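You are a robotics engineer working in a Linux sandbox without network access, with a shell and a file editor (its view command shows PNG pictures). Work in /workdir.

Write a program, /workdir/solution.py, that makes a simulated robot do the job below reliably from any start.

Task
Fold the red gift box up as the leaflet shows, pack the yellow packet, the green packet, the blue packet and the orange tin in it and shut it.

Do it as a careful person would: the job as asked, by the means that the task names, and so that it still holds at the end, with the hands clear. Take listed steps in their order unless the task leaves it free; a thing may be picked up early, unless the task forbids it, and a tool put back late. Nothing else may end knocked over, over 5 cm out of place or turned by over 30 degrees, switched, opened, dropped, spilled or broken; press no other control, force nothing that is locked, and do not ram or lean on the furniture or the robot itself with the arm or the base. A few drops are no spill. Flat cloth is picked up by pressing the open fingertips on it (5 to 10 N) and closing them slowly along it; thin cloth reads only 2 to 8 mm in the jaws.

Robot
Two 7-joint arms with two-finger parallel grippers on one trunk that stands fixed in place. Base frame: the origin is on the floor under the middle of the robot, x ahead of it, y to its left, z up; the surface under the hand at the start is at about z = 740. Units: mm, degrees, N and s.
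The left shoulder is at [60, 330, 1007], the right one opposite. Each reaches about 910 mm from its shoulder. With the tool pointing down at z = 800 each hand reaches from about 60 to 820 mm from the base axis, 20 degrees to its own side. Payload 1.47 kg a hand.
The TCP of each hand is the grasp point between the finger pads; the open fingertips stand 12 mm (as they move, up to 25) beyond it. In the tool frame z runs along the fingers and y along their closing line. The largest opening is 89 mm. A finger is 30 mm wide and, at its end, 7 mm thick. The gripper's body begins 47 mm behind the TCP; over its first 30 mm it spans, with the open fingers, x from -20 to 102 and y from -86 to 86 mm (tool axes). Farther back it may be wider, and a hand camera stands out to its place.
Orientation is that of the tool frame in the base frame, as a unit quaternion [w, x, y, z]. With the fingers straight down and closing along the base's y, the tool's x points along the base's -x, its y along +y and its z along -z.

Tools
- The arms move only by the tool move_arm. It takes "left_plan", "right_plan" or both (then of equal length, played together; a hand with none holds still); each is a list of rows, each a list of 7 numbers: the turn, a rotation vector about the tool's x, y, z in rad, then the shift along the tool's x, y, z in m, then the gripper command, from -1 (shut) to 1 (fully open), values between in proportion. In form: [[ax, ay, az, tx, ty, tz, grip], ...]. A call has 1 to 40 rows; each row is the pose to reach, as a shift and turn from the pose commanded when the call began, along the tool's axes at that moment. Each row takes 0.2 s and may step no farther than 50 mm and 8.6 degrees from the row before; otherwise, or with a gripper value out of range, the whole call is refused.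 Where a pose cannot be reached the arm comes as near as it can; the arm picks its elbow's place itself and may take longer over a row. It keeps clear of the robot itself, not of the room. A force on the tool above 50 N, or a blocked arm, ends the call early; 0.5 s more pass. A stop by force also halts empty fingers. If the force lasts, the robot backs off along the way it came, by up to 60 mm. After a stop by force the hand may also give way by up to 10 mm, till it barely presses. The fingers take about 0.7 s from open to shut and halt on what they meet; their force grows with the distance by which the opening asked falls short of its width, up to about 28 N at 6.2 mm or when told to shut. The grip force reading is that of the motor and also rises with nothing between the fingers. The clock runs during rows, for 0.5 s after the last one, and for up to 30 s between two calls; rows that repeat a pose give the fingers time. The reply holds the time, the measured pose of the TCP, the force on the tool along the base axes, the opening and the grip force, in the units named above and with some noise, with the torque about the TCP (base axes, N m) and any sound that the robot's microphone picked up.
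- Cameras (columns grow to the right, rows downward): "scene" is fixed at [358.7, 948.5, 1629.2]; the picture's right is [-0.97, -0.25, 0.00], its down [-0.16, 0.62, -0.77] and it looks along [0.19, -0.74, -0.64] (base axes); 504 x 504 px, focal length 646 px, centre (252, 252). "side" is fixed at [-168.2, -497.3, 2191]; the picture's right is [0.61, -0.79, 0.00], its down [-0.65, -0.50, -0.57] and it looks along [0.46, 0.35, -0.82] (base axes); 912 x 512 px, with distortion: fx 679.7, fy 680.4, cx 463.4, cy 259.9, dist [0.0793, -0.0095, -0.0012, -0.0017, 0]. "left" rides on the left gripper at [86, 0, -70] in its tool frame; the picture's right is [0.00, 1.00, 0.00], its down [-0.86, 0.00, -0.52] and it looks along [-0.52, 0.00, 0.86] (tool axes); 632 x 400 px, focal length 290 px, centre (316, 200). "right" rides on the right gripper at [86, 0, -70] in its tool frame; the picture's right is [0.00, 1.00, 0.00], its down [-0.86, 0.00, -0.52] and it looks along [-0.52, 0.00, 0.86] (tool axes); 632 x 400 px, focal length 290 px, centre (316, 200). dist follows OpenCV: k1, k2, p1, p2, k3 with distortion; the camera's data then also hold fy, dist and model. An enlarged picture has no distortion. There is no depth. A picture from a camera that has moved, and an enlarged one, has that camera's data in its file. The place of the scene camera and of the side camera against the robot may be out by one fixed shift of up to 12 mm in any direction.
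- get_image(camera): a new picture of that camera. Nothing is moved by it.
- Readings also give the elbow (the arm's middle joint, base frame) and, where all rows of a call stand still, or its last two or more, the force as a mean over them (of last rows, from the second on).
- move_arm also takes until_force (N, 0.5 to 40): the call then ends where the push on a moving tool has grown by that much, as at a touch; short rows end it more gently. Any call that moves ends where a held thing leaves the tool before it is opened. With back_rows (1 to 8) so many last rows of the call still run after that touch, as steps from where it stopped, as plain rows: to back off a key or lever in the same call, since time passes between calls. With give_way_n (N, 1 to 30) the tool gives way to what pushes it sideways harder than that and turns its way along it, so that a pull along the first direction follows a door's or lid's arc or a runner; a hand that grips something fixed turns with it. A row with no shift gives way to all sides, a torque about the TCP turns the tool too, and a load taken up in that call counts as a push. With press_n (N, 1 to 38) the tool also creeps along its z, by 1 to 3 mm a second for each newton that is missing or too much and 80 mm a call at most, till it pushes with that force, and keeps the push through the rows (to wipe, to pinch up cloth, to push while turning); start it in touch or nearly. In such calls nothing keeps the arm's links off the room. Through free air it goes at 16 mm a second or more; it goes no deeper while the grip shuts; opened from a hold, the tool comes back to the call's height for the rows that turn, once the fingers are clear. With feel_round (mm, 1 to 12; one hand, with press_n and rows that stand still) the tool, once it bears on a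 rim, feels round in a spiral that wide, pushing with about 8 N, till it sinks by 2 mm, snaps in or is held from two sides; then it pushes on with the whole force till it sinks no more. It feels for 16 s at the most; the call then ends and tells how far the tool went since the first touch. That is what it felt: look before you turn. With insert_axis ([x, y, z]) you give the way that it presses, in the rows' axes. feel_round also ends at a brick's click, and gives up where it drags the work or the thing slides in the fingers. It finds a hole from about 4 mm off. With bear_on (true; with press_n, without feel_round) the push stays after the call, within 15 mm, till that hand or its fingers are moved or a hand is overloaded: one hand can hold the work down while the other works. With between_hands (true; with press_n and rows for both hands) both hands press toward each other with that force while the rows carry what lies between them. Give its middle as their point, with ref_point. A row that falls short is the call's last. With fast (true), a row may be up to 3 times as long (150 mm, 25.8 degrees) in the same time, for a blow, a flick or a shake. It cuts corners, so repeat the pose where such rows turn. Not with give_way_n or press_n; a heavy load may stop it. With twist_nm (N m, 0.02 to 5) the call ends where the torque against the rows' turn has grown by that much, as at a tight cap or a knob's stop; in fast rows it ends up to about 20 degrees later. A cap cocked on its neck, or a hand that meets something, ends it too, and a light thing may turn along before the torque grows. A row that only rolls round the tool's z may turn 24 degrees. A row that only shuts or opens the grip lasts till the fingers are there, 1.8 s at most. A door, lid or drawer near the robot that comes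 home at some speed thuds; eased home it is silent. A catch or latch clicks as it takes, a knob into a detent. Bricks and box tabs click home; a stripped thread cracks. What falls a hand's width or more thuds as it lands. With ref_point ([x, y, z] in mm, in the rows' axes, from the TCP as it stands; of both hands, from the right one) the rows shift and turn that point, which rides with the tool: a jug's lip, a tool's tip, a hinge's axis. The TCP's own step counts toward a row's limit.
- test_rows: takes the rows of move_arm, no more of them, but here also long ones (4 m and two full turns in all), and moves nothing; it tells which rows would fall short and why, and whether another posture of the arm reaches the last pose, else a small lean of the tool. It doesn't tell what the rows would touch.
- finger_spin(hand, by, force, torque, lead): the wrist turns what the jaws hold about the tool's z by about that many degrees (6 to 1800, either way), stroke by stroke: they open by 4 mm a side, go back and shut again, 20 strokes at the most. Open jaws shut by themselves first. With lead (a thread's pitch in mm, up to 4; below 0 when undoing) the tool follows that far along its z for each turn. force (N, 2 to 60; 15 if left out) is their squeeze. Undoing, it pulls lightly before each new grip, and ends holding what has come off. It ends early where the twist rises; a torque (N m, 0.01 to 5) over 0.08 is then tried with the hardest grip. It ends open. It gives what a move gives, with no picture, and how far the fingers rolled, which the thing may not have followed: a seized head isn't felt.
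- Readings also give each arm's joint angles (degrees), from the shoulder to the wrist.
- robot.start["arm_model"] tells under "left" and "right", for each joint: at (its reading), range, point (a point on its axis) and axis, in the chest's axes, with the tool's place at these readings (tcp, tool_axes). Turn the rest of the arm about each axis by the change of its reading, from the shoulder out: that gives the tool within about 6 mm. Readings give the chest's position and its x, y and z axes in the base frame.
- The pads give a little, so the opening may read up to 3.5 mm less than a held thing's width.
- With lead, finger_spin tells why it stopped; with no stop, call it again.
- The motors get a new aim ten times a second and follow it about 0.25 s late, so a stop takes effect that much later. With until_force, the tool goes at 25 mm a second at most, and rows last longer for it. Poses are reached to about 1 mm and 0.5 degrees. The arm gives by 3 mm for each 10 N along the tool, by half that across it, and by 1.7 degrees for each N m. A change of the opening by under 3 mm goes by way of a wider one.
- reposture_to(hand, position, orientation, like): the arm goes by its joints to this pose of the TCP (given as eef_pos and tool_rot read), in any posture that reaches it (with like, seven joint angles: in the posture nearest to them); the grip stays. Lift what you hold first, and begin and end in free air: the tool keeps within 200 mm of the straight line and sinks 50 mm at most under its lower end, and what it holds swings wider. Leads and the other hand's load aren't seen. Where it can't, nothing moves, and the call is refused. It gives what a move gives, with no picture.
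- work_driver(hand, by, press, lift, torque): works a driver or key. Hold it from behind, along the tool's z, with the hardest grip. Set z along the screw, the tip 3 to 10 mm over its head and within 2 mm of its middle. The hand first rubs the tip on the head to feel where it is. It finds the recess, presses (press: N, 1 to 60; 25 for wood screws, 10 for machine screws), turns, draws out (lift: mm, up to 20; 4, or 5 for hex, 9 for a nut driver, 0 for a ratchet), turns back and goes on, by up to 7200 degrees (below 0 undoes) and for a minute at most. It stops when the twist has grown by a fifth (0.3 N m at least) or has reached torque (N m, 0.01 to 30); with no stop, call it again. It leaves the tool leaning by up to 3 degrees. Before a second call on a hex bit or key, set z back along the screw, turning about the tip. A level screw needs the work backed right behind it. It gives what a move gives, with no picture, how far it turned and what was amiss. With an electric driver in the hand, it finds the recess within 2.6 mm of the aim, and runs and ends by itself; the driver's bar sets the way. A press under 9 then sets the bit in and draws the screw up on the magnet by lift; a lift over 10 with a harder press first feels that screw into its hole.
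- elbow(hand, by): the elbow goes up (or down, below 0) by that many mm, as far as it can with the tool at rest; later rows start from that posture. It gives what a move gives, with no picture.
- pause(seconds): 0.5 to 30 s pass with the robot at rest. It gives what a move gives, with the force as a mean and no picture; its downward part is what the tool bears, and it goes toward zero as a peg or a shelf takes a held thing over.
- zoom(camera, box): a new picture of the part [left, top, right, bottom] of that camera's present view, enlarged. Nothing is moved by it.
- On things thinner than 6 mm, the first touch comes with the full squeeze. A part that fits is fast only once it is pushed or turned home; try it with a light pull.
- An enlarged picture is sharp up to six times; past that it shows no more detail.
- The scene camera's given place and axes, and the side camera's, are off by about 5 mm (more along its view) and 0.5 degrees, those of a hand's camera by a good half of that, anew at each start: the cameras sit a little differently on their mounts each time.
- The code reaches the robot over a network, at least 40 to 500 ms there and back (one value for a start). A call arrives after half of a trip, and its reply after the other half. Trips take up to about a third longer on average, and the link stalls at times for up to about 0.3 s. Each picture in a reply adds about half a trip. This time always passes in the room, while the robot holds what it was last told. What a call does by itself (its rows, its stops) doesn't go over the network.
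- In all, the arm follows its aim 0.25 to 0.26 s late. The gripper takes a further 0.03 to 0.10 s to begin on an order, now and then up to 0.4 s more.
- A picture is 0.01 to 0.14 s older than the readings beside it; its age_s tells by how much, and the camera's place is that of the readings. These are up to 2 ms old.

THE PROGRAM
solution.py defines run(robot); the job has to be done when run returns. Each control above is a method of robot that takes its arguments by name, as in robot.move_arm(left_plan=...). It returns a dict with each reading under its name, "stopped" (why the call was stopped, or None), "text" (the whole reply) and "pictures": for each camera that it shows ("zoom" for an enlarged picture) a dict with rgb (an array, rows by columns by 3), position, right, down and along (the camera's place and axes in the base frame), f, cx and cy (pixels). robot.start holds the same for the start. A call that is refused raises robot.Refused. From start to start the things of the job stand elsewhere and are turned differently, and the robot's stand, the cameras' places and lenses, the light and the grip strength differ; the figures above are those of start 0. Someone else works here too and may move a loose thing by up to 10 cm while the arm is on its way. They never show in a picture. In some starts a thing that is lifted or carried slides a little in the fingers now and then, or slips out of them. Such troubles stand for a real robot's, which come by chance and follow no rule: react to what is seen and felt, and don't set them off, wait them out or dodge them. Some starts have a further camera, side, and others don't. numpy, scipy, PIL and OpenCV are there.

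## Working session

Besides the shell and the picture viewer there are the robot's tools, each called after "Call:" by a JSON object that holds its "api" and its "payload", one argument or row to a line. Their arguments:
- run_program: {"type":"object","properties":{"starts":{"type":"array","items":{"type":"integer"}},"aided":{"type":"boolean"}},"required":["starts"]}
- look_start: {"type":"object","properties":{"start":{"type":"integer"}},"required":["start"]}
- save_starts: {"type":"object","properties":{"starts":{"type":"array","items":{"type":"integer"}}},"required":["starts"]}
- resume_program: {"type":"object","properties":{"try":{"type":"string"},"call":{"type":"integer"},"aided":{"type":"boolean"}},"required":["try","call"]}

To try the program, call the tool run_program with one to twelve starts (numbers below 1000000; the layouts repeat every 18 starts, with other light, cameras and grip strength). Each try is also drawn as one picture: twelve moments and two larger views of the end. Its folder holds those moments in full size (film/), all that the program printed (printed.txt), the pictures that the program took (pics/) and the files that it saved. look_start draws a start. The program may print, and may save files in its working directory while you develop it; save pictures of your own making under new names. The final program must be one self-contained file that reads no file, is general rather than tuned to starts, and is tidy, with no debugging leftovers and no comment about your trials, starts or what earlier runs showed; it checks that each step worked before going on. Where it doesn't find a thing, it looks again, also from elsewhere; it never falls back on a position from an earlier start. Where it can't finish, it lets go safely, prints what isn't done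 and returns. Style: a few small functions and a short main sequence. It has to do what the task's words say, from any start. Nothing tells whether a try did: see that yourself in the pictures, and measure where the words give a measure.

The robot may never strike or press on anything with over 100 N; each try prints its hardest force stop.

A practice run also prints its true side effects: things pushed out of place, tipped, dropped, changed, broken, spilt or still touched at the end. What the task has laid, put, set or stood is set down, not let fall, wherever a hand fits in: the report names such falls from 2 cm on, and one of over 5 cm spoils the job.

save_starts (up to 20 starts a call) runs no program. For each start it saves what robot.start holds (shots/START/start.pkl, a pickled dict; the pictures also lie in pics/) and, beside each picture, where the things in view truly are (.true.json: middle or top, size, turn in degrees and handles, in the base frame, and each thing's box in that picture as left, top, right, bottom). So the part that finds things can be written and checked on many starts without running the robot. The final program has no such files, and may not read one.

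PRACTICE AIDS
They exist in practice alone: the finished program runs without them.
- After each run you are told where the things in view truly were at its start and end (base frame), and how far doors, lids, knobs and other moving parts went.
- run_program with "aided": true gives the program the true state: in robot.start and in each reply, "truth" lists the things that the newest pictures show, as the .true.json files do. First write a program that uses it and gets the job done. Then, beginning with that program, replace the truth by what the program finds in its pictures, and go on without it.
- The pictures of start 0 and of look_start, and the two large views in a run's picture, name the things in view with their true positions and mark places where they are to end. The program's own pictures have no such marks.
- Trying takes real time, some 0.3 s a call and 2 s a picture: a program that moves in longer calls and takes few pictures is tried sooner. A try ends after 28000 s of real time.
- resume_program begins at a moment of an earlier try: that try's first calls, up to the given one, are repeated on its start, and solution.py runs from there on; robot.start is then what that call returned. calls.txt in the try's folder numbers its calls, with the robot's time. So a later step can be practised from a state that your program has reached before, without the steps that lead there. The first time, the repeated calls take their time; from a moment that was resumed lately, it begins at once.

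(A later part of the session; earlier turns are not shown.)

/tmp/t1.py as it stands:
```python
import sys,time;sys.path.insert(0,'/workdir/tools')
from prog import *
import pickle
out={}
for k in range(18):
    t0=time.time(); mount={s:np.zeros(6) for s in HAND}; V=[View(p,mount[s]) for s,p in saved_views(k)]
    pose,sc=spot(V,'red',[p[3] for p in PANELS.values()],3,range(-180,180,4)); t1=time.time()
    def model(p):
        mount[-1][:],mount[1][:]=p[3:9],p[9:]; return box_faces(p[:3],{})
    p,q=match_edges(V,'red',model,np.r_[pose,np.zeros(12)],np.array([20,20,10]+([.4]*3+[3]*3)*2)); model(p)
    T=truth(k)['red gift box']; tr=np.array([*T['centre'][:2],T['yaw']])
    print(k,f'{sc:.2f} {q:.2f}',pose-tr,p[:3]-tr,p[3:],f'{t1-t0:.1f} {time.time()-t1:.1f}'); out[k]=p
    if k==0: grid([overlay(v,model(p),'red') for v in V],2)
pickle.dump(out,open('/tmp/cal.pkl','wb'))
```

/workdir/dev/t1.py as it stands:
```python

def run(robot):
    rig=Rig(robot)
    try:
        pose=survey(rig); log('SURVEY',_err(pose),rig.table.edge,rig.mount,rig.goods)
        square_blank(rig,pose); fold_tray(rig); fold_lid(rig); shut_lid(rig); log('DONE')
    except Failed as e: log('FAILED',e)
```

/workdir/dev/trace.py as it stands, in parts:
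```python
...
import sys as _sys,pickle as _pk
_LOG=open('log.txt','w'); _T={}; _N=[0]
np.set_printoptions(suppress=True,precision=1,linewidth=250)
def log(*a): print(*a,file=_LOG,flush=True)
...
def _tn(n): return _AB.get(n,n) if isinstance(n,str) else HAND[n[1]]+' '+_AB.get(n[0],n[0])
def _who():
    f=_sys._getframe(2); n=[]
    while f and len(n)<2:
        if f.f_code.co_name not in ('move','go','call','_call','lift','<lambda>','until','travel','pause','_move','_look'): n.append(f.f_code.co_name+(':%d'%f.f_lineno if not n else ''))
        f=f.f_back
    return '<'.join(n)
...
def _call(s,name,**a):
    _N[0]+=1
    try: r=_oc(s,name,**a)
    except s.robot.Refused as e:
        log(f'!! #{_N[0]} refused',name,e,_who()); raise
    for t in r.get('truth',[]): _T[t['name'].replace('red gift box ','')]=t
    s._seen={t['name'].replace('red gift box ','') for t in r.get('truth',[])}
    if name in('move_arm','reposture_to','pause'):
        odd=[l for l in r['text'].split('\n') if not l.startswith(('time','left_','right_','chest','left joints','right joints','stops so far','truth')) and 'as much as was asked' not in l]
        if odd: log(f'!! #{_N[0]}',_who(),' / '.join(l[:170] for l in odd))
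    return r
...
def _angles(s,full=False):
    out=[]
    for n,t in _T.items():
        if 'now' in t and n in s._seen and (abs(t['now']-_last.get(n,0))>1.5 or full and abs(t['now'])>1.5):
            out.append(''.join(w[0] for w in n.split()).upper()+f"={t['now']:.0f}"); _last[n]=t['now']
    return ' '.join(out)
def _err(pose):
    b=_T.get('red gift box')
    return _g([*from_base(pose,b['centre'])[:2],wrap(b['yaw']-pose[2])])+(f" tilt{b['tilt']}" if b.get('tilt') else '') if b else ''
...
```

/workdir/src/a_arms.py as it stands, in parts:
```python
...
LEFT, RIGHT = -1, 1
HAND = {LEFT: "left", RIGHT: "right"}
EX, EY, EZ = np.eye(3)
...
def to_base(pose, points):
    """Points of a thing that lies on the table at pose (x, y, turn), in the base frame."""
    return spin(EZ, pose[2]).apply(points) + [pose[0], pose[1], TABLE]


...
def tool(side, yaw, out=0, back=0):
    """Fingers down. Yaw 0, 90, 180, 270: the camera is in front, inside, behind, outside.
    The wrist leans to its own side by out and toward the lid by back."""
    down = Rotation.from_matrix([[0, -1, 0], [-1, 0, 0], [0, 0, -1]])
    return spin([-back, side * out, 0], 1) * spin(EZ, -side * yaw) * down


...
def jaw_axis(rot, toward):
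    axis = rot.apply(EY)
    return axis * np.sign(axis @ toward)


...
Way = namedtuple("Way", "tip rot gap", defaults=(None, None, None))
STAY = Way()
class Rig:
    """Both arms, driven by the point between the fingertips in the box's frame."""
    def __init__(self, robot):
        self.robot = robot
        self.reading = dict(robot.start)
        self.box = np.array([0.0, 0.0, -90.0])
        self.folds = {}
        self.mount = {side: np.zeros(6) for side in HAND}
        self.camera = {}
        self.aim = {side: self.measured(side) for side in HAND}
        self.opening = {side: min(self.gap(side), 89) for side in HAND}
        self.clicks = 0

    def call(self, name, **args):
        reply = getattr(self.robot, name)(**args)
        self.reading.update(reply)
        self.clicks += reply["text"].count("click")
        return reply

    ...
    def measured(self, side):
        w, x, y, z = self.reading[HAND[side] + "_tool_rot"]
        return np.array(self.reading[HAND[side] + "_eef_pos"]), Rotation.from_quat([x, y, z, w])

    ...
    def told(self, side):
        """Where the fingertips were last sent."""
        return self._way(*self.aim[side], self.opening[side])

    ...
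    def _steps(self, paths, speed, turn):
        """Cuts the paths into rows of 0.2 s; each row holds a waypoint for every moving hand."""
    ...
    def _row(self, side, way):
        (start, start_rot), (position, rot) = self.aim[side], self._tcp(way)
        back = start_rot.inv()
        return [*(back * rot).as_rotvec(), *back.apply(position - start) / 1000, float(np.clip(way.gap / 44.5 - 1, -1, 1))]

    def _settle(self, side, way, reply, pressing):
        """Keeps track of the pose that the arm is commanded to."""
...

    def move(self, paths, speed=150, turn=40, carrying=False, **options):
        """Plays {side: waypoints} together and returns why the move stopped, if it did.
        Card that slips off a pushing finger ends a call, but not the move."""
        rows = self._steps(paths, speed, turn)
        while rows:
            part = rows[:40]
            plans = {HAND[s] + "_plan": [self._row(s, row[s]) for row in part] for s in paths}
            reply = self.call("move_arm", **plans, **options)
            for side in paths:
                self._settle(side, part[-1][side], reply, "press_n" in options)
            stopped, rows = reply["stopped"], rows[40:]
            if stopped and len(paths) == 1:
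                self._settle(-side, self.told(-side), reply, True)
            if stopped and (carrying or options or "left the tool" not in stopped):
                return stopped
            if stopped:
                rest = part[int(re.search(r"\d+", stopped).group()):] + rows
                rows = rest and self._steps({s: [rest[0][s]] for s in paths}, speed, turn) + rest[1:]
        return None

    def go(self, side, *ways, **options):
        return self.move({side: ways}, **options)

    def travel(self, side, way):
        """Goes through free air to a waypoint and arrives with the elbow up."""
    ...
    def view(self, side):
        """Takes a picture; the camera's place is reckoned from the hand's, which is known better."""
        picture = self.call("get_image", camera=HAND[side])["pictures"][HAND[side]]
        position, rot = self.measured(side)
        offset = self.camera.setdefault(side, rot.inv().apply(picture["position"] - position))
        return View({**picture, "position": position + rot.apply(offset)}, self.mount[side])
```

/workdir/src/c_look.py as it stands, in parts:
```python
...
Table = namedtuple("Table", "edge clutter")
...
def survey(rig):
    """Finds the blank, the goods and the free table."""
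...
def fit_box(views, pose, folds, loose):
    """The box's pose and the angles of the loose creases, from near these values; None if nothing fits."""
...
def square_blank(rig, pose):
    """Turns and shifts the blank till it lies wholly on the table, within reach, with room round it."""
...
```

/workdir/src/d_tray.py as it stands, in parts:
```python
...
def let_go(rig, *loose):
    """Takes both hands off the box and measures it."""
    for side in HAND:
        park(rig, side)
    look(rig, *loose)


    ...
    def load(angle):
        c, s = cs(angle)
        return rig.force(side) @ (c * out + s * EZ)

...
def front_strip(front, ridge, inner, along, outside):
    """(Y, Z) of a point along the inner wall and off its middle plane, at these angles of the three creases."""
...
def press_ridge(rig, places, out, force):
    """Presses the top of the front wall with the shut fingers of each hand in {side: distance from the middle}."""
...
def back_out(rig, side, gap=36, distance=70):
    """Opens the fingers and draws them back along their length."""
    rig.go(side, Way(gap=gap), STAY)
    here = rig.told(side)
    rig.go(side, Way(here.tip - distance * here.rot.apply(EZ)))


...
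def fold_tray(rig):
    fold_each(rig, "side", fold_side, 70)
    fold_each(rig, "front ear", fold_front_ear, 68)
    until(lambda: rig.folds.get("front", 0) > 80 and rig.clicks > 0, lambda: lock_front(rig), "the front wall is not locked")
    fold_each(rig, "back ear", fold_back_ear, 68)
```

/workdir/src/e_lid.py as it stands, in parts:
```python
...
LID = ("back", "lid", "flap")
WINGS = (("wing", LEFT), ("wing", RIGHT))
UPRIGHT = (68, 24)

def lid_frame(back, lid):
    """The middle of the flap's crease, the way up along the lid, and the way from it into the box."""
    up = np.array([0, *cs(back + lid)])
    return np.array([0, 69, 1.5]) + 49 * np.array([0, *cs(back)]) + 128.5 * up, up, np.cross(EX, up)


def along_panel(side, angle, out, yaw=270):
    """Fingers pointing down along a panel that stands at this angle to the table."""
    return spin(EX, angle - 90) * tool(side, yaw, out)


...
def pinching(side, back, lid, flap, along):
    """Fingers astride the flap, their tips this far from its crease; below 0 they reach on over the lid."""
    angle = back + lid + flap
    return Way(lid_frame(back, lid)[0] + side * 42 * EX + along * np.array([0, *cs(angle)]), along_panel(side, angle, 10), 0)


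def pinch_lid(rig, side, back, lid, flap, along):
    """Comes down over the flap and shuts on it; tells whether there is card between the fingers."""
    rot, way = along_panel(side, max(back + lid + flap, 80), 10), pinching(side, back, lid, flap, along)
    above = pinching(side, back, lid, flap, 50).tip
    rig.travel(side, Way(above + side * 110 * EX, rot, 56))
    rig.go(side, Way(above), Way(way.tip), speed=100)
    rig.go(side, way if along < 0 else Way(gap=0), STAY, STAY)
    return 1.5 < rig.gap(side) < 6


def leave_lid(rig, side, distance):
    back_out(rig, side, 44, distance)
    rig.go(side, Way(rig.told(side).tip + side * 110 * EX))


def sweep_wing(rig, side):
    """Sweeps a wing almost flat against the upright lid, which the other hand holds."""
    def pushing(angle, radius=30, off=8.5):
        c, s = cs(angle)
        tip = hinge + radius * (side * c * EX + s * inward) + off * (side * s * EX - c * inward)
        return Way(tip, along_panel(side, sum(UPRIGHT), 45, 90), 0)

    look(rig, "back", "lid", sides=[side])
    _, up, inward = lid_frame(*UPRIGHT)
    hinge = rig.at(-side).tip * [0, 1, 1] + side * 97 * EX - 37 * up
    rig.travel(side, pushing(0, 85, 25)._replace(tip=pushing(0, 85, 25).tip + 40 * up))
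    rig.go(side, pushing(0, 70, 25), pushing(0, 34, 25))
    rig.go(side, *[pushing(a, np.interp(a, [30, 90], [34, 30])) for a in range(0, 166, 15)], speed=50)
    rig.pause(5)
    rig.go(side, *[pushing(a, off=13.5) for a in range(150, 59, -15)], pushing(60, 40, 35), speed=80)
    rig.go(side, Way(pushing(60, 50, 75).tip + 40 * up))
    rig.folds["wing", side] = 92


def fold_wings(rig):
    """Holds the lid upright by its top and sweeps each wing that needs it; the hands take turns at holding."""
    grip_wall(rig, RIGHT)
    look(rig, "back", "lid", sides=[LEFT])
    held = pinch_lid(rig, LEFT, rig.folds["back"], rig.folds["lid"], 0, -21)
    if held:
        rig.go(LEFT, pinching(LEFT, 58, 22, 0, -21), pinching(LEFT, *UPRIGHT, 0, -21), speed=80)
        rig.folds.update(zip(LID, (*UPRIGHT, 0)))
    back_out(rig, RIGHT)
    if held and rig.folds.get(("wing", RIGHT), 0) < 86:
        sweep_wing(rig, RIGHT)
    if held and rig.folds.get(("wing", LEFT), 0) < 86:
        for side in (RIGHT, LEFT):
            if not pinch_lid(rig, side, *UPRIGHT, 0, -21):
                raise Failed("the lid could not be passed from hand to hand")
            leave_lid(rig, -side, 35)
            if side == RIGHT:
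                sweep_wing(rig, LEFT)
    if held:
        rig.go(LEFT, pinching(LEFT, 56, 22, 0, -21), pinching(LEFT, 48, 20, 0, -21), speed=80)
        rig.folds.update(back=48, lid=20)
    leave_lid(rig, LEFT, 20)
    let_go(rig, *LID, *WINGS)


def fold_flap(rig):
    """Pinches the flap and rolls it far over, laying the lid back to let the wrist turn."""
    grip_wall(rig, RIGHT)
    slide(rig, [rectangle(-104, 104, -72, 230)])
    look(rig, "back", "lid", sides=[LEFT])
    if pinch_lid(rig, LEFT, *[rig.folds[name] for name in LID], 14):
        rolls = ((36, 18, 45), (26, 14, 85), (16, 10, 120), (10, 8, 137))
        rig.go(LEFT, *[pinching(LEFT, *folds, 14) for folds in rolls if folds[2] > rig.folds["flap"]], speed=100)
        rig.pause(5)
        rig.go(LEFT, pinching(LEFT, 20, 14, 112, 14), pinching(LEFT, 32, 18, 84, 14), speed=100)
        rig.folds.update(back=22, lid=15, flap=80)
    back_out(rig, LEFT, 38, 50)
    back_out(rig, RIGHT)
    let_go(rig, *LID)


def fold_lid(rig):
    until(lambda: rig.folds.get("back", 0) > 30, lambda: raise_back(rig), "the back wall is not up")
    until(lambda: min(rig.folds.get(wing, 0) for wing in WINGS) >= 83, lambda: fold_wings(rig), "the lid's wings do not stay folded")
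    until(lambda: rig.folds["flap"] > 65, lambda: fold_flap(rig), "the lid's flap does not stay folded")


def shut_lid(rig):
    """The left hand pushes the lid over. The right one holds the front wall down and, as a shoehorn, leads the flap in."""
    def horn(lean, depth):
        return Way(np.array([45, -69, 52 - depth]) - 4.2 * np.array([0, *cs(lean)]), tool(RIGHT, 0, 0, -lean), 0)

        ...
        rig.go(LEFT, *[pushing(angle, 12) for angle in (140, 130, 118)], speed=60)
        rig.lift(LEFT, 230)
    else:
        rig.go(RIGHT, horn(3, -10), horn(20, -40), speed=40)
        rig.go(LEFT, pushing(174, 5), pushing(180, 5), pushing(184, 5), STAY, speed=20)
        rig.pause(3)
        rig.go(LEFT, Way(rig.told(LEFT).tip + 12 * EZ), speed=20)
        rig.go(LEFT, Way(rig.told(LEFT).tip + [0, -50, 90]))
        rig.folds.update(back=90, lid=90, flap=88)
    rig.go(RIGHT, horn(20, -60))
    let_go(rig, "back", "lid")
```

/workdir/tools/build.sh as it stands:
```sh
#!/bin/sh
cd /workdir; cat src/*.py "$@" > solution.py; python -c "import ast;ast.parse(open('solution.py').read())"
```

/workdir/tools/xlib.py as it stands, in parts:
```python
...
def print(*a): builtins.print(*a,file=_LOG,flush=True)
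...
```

View /workdir/pics/m.png

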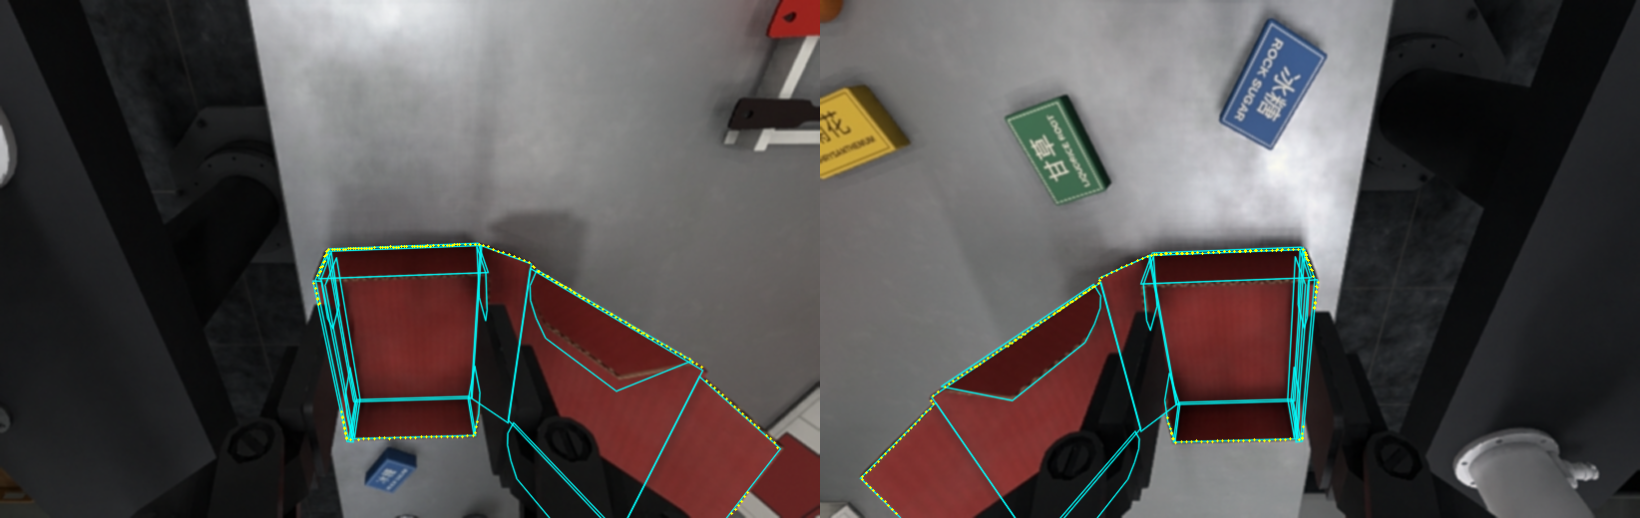

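```bash
cd /workdir && python - <<'E'
import re
def sub(f,a,b):
    s=open(f).read(); assert s.count(a)==1,(f,a,s.count(a)); open(f,'w').write(s.replace(a,b))
s=open('src/a_arms.py').read()
i=s.index('    def move(self'); j=s.index('    def go(self')
s=s[:i]+'''    def move(self, paths, speed=150, turn=40, carrying=False, **options):
        """Plays {side: waypoints} together and returns why the move stopped, if it did. A row that
        falls short, or card that slips off a pushing finger, ends a call but not the move."""
        rows, catch_up = self._steps(paths, speed, turn), []
        while rows:
            part = (catch_up + rows)[:40]
            plans = {HAND[s] + "_plan": [self._row(s, row[s]) for row in part] for s in paths}
            reply = self.call("move_arm", **plans, **options)
            for side in paths:
                self._settle(side, part[-1][side], reply, "press_n" in options)
            stopped = reply["stopped"]
            if stopped and len(paths) == 1:
                self._settle(-side, self.told(-side), reply, True)
            if stopped and (carrying or options or "left the tool" not in stopped):
                return stopped
            cut = re.search(r"(?:stopped in|arm can:) row (\\d+)", reply["text"])
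            rows = rows[max((int(cut[1]) if cut else len(part)) - len(catch_up), 1):]
            catch_up = self._steps({s: [rows[0][s]] for s in paths}, speed, turn)[:-1] if rows else []
        return None

'''+s[j:]
s=s.replace("""        self.camera = {}
""","""        self.camera = {}
        self.views, self.goods, self.table = [], {}, None
""")
open('src/a_arms.py','w').write(s)

f='src/e_lid.py'
s=open(f).read()
i=s.index('def pinch_lid'); j=s.index('def leave_lid')
s=s[:i]+'''def pinch_lid(rig, side, folds, along, shut_at=None):
    """Comes down over the flap and shuts on it; tells whether there is card between the fingers."""
    above, way = pinching(side, *folds, 50).tip, pinching(side, *folds, along)
    rig.travel(side, Way(above + side * 110 * EX, along_panel(side, max(sum(folds), 80), 10), 56))
    rig.go(side, Way(above), Way(way.tip), speed=100)
    rig.go(side, pinching(side, *shut_at, along) if shut_at else Way(gap=0), STAY, STAY, speed=50)
    return 1.5 < rig.gap(side) < 6


'''+s[j:]
s=s.replace('UPRIGHT = (68, 24)','UPRIGHT = (68, 24, 0)')
s=s.replace('''    _, up, inward = lid_frame(*UPRIGHT)
''','''    _, up, inward = lid_frame(*UPRIGHT[:2])
''')
s=s.replace('''    held = pinch_lid(rig, LEFT, rig.folds["back"], rig.folds["lid"], 0, -21)
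    if held:
        rig.go(LEFT, pinching(LEFT, 58, 22, 0, -21), pinching(LEFT, *UPRIGHT, 0, -21), speed=80)
        rig.folds.update(zip(LID, (*UPRIGHT, 0)))
''','''    held = pinch_lid(rig, LEFT, (rig.folds["back"], rig.folds["lid"], 0), -21, (52, 20, 0))
    if held:
        rig.go(LEFT, pinching(LEFT, *UPRIGHT, -21), speed=80)
        rig.folds.update(zip(LID, UPRIGHT))
''')
s=s.replace("pinch_lid(rig, side, *UPRIGHT, 0, -21)","pinch_lid(rig, side, UPRIGHT, -21)")
s=s.replace('''        rig.go(LEFT, pinching(LEFT, 56, 22, 0, -21), pinching(LEFT, 48, 20, 0, -21), speed=80)
        rig.folds.update(back=48, lid=20)
    leave_lid(rig, LEFT, 20)
    let_go(rig, *LID, *WINGS)
''','''        rig.go(LEFT, pinching(LEFT, 52, 20, 0, -21), speed=80)
        rig.folds.update(back=46, lid=15)
    rig.go(LEFT, Way(gap=56), STAY)
    rig.go(LEFT, Way(pinching(LEFT, 46, 15, 0, 55).tip, along_panel(LEFT, 80, 10)), speed=100)
    let_go(rig, *LID)
    measure_wings(rig)
''')
s=s.replace('''def fold_wings(rig):''','''def measure_wings(rig):
    """The wings stand out against the table only when seen from the front."""
    rig.travel(LEFT, Way((-20, 20, 230), tool(LEFT, 0, 0, -20), 0))
    values = fit_box(rig.views + [rig.view(LEFT)], rig.box, rig.folds, ("back", "lid", *WINGS))
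    rig.folds.update(zip(WINGS, (0, 0) if values is None else values[5:]))


def fold_wings(rig):''')
s=s.replace("pinch_lid(rig, LEFT, *[rig.folds[name] for name in LID], 14)","pinch_lid(rig, LEFT, [rig.folds[name] for name in LID], 14)")
s=s.replace('''        rig.folds.update(back=90, lid=90, flap=88)
    rig.go(RIGHT, horn(20, -60))
''','''    rig.go(RIGHT, horn(20, -60))
    rig.folds.update(back=70, lid=55)
''')
s=s.replace('''def leave_lid(rig, side, distance):
    back_out(rig, side, 44, distance)
    rig.go(side, Way(rig.told(side).tip + side * 110 * EX))


''','')
s=s.replace("            leave_lid(rig, -side, 35)\n","            back_out(rig, -side, 44, 35)\n            rig.go(-side, Way(rig.told(-side).tip - side * 110 * EX))\n")
open(f,'w').write(s)

# dev: state dumps + resume
s=open('dev/trace.py').read()
s=s.replace("""    _N[0]+=1
""","""    _ST[_N[0]]=dict(box=s.box.copy(),folds=dict(s.folds),aim={h:(p.copy(),r.as_quat()) for h,(p,r) in s.aim.items()},opening=dict(s.opening),clicks=s.clicks,goods=dict(s.goods),who=_who())
    _N[0]+=1
""").replace("_T={}; _N=[0]","_T={}; _N=[0]; _ST={}")
s+='''
def dump(rig): _pk.dump((_ST,rig.mount,rig.camera,rig.table and tuple(rig.table)),open('state.pkl','wb'))
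def resumed(robot):
    import base64,zlib
    st,mount,camera,table,n=_pk.loads(zlib.decompress(base64.b64decode(_STATE))); rig=Rig(robot); _N[0]=n
    rig.mount,rig.camera,rig.table=mount,camera,Table(*table); st.pop('who'); aim=st.pop('aim'); rig.__dict__.update(st)
    for h,(p,q) in aim.items():
        if np.linalg.norm(rig.measured(h)[0]-p)<35: rig.aim[h]=(p,Rotation.from_quat(q))
    return rig
_omw=measure_wings
def measure_wings(rig):
    _omw(rig); log(f"LOOK #{_N[0]} wings q={_q[0]:.2f}",*[f"{rig.folds[n]:.0f}/{_T.get(_tn(n),{}).get('now',-99):.0f}" for n in WINGS])
'''
open('dev/trace.py','w').write(s)
open('tools/state.py','w').write('''# state.py RUNDIR CALL -> dev/state.py (the Rig's state after that call)
import sys,pickle,glob,base64,zlib
st,mount,camera,table=pickle.load(open(glob.glob('/workdir/runs/'+sys.argv[1])[0]+'/state.pkl','rb')); n=int(sys.argv[2])
print('next:',st[n]['who']); open('/workdir/dev/state.py','w').write('_STATE=%r\\n'%base64.b64encode(zlib.compress(pickle.dumps((st[n],mount,camera,table,n)))))
''')
open('dev/t1.py','w').write('''
def run(robot):
    rig=Rig(robot)
    try:
        pose=survey(rig); log('SURVEY',_err(pose),rig.table.edge,rig.mount,rig.goods)
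        square_blank(rig,pose); fold_tray(rig); fold_lid(rig); shut_lid(rig); log('DONE')
    except Failed as e: log('FAILED',e)
    finally: dump(rig)
''')
E
grep -n "^12[0-3] " runs/062_start7/calls.txt
cat > dev/x1.py <<'E'

def zoom(rig,cam,P,half):
    p=rig.robot.get_image(camera=cam)['pictures'][cam]; d=to_base(rig.box,P)-p['position']; z=d@p['along']
    u,v=p['cx']+p['f']*(d@p['right'])/z,p['cy']+p['f']*(d@p['down'])/z
    rig.call('zoom',camera=cam,box=[int(u-half),int(v-half),int(u+half),int(v+half)])
def run(robot):
    rig=Rig(robot); rig.box=np.array([469.3,153,-90.2]); _N[0]=121
    rig.aim={h:rig.measured(h) for h in HAND}; rig.opening={LEFT:0,RIGHT:55}
    def rolling(front, ridge, inner, back, gap=None, slack=0, outside=5.5):
        rot = tool(RIGHT, 270, 0, back)
        jaw = jaw_axis(rot, EY)
        pad = np.array([25, *front_strip(front, ridge, inner, 34, outside)]) - 3.5 * jaw + 3.5 * rot.apply(EZ)
        gap = (pad[1] + 70.5) / jaw[1] + slack if gap is None else gap
        return Way(pad - jaw * gap / 2, rot, gap)
    rig.go(RIGHT,STAY)
    for ps in (((84, 38, 38, -20, 21), (84, 46, 45, -20, 19)), ((84, 53, 52, -20, 15), (85, 58, 56, -20, 9)),((87, 64, 61, -17, 1), (89, 71, 67, -14, 0))):
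        rig.go(RIGHT, *[rolling(*pose, slack=slack) for *pose, slack in ps], speed=40)
    rig.go(RIGHT, rolling(90, 78, 75, -8), rolling(90, 85, 82, -4), rolling(90, 90, 90, 0, outside=5), speed=30)
    rig.go(RIGHT, Way(gap=8), STAY, STAY); log('closed',_angles(rig,True),rig.reading['right_gripper_force'])
    for z in (20,25,30,35):
        rig.go(RIGHT, Way((25,-65.5,z)), STAY,speed=15); log('up',_angles(rig,True))
    if rig.gap(RIGHT)<14:
        press_ridge(rig, {LEFT: 72}, 22, 36)
E
tools/build.sh dev/trace.py dev/x1.py
```

```text
120:120 276.3 s move_arm
121:121 280.9 s move_arm
122:122 283.9 s move_arm
123:123 285.4 s move_arm
```

Call:
{"api": "resume_program", "payload": {
  "try": "062_start7",
  "call": 121,
  "aided": true
}}

```text
start 7: the program ran to its end; ended at 290 s after 10 calls; force stops 0; side effects: gift is still touched; gift front is still touched; gift inner is still touched; picture: runs/063_start7/film.png
truly, at the start (base frame, mm): red gift box middle [496.0, 157.0, 741.0], turned -105.0 degrees; yellow packet middle [325.0, -51.0, 749.0], turned 135.0 degrees; red gift box inside top [498.0, 157.0, 743.0], turned -105.0 degrees; green packet middle [467.0, -88.0, 749.0], turned 39.0 degrees; blue packet middle [567.0, -130.0, 749.0], turned 5.0 degrees; orange tin middle [724.0, -133.0, 749.0], turned -127.0 degrees; red gift box left back ear middle [618.0, 256.0, 741.0], turned to 0.0 degrees (shut 90.0, open 0.0); red gift box left side middle [528.0, 279.0, 741.0], turned to 0.0 degrees (shut 90.0, open 0.0); brown dosing spoon middle [684.0, 383.0, 774.0], turned 0.0 degrees; herb basket middle [469.0, -225.0, 767.0], turned 90.0 degrees; red gift box left lid wing middle [704.0, 222.0, 741.0], turned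 to 0.0 degrees (shut 90.0, open 0.0); red gift box left front ear middle [436.0, 303.0, 741.0], turned to -0.0 degrees (shut 90.0, open 0.0); red gift box back wall middle [587.0, 133.0, 741.0], turned to -0.0 degrees (shut 90.0, open 0.0); red dosing spoon middle [684.0, 438.0, 774.0], turned 0.0 degrees; riser stem middle [584.0, -235.0, 822.0], turned 90.0 degrees; spreader disc middle [364.0, -230.0, 748.0], turned 90.0 degrees
truly, at the end (base frame, mm): red gift box middle [468.0, 154.0, 746.0], turned -91.0 degrees; yellow packet middle [364.0, -122.0, 749.0], turned 132.0 degrees; red gift box inside top [469.0, 154.0, 747.0], turned -91.0 degrees; green packet middle [467.0, -88.0, 749.0], turned 39.0 degrees; blue packet middle [567.0, -130.0, 749.0], turned 5.0 degrees; orange tin middle [724.0, -133.0, 749.0], turned -127.0 degrees; red gift box wall top middle [401.0, 157.0, 794.0], turned to 94.8 degrees (shut 90.0, open 0.0); red gift box inner wall middle [413.0, 156.0, 772.0], turned to 65.1 degrees (shut 90.0, open 0.0); red gift box front wall middle [398.0, 156.0, 770.0], turned to 88.7 degrees (shut 90.0, open 0.0); red gift box right front ear middle [401.0, 84.0, 773.0], turned to 89.5 degrees (shut 90.0, open 0.0); red gift box left side middle [469.0, 256.0, 766.0], turned to 90.1 degrees (shut 90.0, open 0.0); red gift box left back ear middle [563.0, 255.0, 766.0], turned to -0.8 degrees (shut 90.0, open 0.0); red gift box back wall middle [561.0, 153.0, 746.0], turned to 1.0 degrees (shut 90.0, open 0.0); red gift box left front ear middle [403.0, 228.0, 767.0], turned to 89.5 degrees (shut 90.0, open 0.0); red gift box right side middle [466.0, 54.0, 774.0], turned to 90.1 degrees (shut 90.0, open 0.0); red gift box left lid wing middle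 [655.0, 266.0, 743.0], turned to 0.1 degrees (shut 90.0, open 0.0)
truly, parts that move: red gift box left back ear turns from 90 (shut) to 0 (open) degrees: 0 at the start, -0.9 to 0 on the way, -0.8 at the end; red gift box left side turns from 90 (shut) to 0 (open) degrees: 0 at the start, 0 to 134.7 on the way, 90.1 at the end; red gift box left lid wing turns from 90 (shut) to 0 (open) degrees: 0 at the start, 0 to 0.1 on the way, 0.1 at the end; red gift box left front ear turns from 90 (shut) to 0 (open) degrees: -0 at the start, -0.9 to 147.5 on the way, 89.5 at the end; red gift box back wall turns from 90 (shut) to 0 (open) degrees: -0 at the start, -0 to 1 on the way, 1 at the end; red gift box wall top turns from 90 (shut) to 0 (open) degrees: -0 at the start, -0 to 97.3 on the way, 94.8 at the end; red gift box front wall turns from 90 (shut) to 0 (open) degrees: -0 at the start, -0.1 to 88.7 on the way, 88.7 at the end; red gift box inner wall turns from 90 (shut) to 0 (open) degrees: -0 at the start, -0 to 65.1 on the way, 65.1 at the end
```

```bash
cd /workdir && cat runs/063*/log.txt | cut -c1-170
```

```text
  #122 t277 run:1119<<module> l(-61 26 5)F(1 2 30)g0 r(23 -72 69)F(-0 -1 3)g55 IW=16 WT=40 LS=80 FW=84 RFE=88 LFE=88 RS=80 box (-2.0 2.7 0.2) 
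  #123 t279 run:1121<<module> l(-61 26 5)F(-0 0 33)g0 r(24 -62 53)F(-0 2 7)g55 IW=25 WT=51 LS=82 FW=89 RFE=95 LFE=94 RS=82 box (-2.0 2.7 0.2) 
  #124 t280 run:1121<<module> l(-61 26 5)F(-0 1 33)g0 r(24 -56 39)F(-2 1 6)g46 IW=31 WT=74 LS=87 RFE=92 LFE=92 RS=87 box (-2.0 2.7 0.2) 
  #125 t282 run:1121<<module> l(-61 26 5)F(-1 1 32)g0 r(24 -53 26)F(-1 2 7)g34 IW=35 WT=97 LS=90 RFE=90 LFE=90 RS=90 box (-2.0 2.7 0.2) 
  #126 t283 run:1122<<module> l(-61 26 5)F(-0 2 33)g0 r(24 -58 20)F(-0 6 12)g20 IW=62 box (-2.0 2.7 0.2) 
  #127 t284 run:1123<<module> l(-61 26 5)F(-1 1 32)g0 r(24 -58 20)F(0 6 12)g20  box (-2.0 2.7 0.2) 
closed IW=62 WT=97 LS=90 FW=89 RFE=90 LFE=90 RS=90 18.0
  #128 t286 run:1125<<module> l(-61 26 5)F(-0 0 34)g0 r(24 -59 20)F(-5 10 0)g20  box (-2.0 1.7 0.2) 
up IW=63 WT=96 LS=90 FW=89 RFE=90 LFE=90 RS=90
  #129 t288 run:1125<<module> l(-60 24 5)F(2 -1 35)g0 r(24 -61 20)F(-7 10 -8)g20  box (-1.0 -0.3 -0.8) 
up IW=64 WT=96 LS=90 FW=89 RFE=90 LFE=90 RS=90
  #130 t289 run:1125<<module> l(-60 24 6)F(2 -4 34)g0 r(24 -63 24)F(-8 9 -10)g20  box (-1.0 -1.3 -0.8) tilt1 
up IW=64 WT=95 LS=90 FW=89 RFE=90 LFE=90 RS=90
  #131 t290 run:1125<<module> l(-59 23 6)F(2 -5 36)g0 r(24 -63 28)F(-7 7 -10)g20  box (-1.0 -1.3 -0.8) tilt2 
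up IW=65 WT=95 LS=90 FW=89 RFE=90 LFE=90 RS=90
```

```bash
cd /workdir && python - <<'E'
s=open('dev/x1.py').read()
i=s.index("    rig.go(RIGHT, rolling(90, 78")
s=s[:i]+'''    r=tool(RIGHT,270)
    def low(y,z,gap=None): g=y+70.5; return Way((25,y-g/2,z),r,g)
    rig.go(RIGHT, low(-39,17), low(-40,6), speed=30); log('low',_angles(rig,True))
    rig.go(RIGHT, Way((25,-61,6),r,0), STAY,STAY,speed=20); log('closed',_angles(rig,True),rig.reading['right_gripper_force'])
    for y in (-65,-69,-73,-77):
        if rig.gap(RIGHT)<14: break
        rig.go(RIGHT, Way((25,y,7)), STAY,speed=15); log('pull',_angles(rig,True))
    if rig.gap(RIGHT)<14:
        press_ridge(rig, {LEFT: 72}, 22, 36)
'''
open('dev/x1.py','w').write(s)
E
tools/build.sh dev/trace.py dev/x1.py
```

```text
(no output)
```

Call:
{"api": "resume_program", "payload": {
  "try": "062_start7",
  "call": 121,
  "aided": true
}}

```text
start 7: the program ran to its end; ended at 298 s after 15 calls; force stops 0; side effects: gift front is still touched; gift inner is still touched; picture: runs/064_start7/film.png
truly, at the start (base frame, mm): red gift box middle [496.0, 157.0, 741.0], turned -105.0 degrees; yellow packet middle [325.0, -51.0, 749.0], turned 135.0 degrees; red gift box inside top [498.0, 157.0, 743.0], turned -105.0 degrees; green packet middle [467.0, -88.0, 749.0], turned 39.0 degrees; blue packet middle [567.0, -130.0, 749.0], turned 5.0 degrees; orange tin middle [724.0, -133.0, 749.0], turned -127.0 degrees; red gift box left back ear middle [618.0, 256.0, 741.0], turned to 0.0 degrees (shut 90.0, open 0.0); red gift box left side middle [528.0, 279.0, 741.0], turned to 0.0 degrees (shut 90.0, open 0.0); brown dosing spoon middle [684.0, 383.0, 774.0], turned 0.0 degrees; herb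 basket middle [469.0, -225.0, 767.0], turned 90.0 degrees; red gift box left lid wing middle [704.0, 222.0, 741.0], turned to 0.0 degrees (shut 90.0, open 0.0); red gift box left front ear middle [436.0, 303.0, 741.0], turned to -0.0 degrees (shut 90.0, open 0.0); red gift box back wall middle [587.0, 133.0, 741.0], turned to -0.0 degrees (shut 90.0, open 0.0); red dosing spoon middle [684.0, 438.0, 774.0], turned 0.0 degrees; riser stem middle [584.0, -235.0, 822.0], turned 90.0 degrees; spreader disc middle [364.0, -230.0, 748.0], turned 90.0 degrees
truly, at the end (base frame, mm): red gift box middle [471.0, 155.0, 742.0], turned -90.0 degrees; yellow packet middle [364.0, -122.0, 749.0], turned 132.0 degrees; red gift box inside top [472.0, 155.0, 743.0], turned -90.0 degrees; green packet middle [467.0, -88.0, 749.0], turned 39.0 degrees; blue packet middle [567.0, -130.0, 749.0], turned 5.0 degrees; orange tin middle [724.0, -133.0, 749.0], turned -127.0 degrees; red gift box inner wall middle [408.0, 155.0, 768.0], turned to 99.0 degrees (shut 90.0, open 0.0); red gift box front wall middle [401.0, 155.0, 767.0], turned to 89.6 degrees (shut 90.0, open 0.0); red gift box wall top middle [405.0, 155.0, 792.0], turned to 81.5 degrees (shut 90.0, open 0.0); red gift box right front ear middle [405.0, 82.0, 767.0], turned to 89.6 degrees (shut 90.0, open 0.0); red gift box left front ear middle [405.0, 228.0, 767.0], turned to 89.6 degrees (shut 90.0, open 0.0); red gift box right side middle [471.0, 53.0, 767.0], turned to 88.9 degrees (shut 90.0, open 0.0); red gift box left side middle [471.0, 257.0, 767.0], turned to 88.9 degrees (shut 90.0, open 0.0); red gift box back wall middle [564.0, 155.0, 742.0], turned to 0.0 degrees (shut 90.0, open 0.0); red gift box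 right back ear middle [564.0, 53.0, 766.0], turned to -0.1 degrees (shut 90.0, open 0.0); red gift box left back ear middle [564.0, 257.0, 766.0], turned to -0.8 degrees (shut 90.0, open 0.0)
truly, parts that move: red gift box left back ear turns from 90 (shut) to 0 (open) degrees: 0 at the start, -0.8 to 0 on the way, -0.8 at the end; red gift box left side turns from 90 (shut) to 0 (open) degrees: 0 at the start, 0 to 90.1 on the way, 88.9 at the end; red gift box left lid wing turns from 90 (shut) to 0 (open) degrees: 0 at the start, 0 to 0.1 on the way, 0.1 at the end; red gift box left front ear turns from 90 (shut) to 0 (open) degrees: -0 at the start, -0 to 94.7 on the way, 89.6 at the end; red gift box back wall turns from 90 (shut) to 0 (open) degrees: -0 at the start, -0.6 to 0.2 on the way, 0 at the end; red gift box inner wall turns from 90 (shut) to 0 (open) degrees: 16.1 at the start, 16.1 to 109.4 on the way, 99 at the end; red gift box wall top turns from 90 (shut) to 0 (open) degrees: 40.1 at the start, 40.1 to 97.6 on the way, 81.5 at the end; red gift box front wall turns from 90 (shut) to 0 (open) degrees: 83.5 at the start, 83.5 to 90.5 on the way, 89.6 at the end
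```

```bash
cd /workdir && tail -n +4 runs/064*/log.txt | cut -c1-170
```

```text
  #125 t282 run:1121<<module> l(-61 26 5)F(-1 1 32)g0 r(24 -52 26)F(-2 2 6)g34 IW=34 WT=97 LS=90 RFE=90 LFE=90 RS=90 box (-2.0 2.7 0.2) 
  #126 t283 run:1124<<module> l(-61 26 5)F(-0 2 32)g0 r(25 -54 7)F(0 1 6)g31 IW=57 box (-2.0 2.7 0.2) 
low IW=57 WT=98 LS=90 FW=89 RFE=90 LFE=90 RS=90
  #127 t285 run:1125<<module> l(-61 26 5)F(-1 1 32)g0 r(25 -58 6)F(-2 2 5)g20 IW=87 WT=80 box (-2.0 2.7 0.2) 
closed IW=87 WT=80 LS=89 FW=89 RFE=90 LFE=90 RS=89 19.8
  #128 t286 run:1128<<module> l(-61 26 5)F(0 0 33)g0 r(25 -63 6)F(-3 3 3)g10 IW=109 WT=71 box (-2.0 2.7 0.2) 
pull IW=109 WT=71 LS=88 FW=90 RFE=90 LFE=90 RS=88
  #129 t288 press_ridge:788<run l(-63 17 73)F(1 0 -0)g0 r(25 -64 6)F(1 -1 6)g9  box (-2.0 1.7 0.2) 
  #130 t289 press_ridge:789<run l(-71 -65 64)F(0 -0 -1)g0 r(24 -65 6)F(1 -0 6)g9  box (-2.0 1.7 0.2) 
  #131 t290 press_ridge:790<run l(-71 -64 59)F(-1 -0 0)g0  box (-1.0 1.7 0.2) touch
  #132 t292 press_ridge:792<run l(-71 -64 58)F(2 -4 16)g0 IW=107 WT=73 box (-1.0 1.7 0.2) 
  #133 t294 press_ridge:792<run l(-71 -63 58)F(-1 -6 28)g0 r(25 -65 6)F(-2 2 -1)g9 IW=103 WT=78 box (-1.0 0.7 0.2) 
!! #134 press_ridge:792<run heard: click, click
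  #134 t295 press_ridge:792<run l(-71 -63 57)F(4 -5 38)g0 r(25 -65 6)F(-2 2 -2)g9 IW=100 WT=80 box (-1.0 0.7 -0.8) 
  #135 t296 press_ridge:792<run l(-71 -63 57)F(-3 3 30)g0  box (-1.0 0.7 -0.8) 
  #136 t298 press_ridge:793<run l(-66 -75 85)F(1 1 -0)g0  box (-2.0 1.7 0.2) 
```

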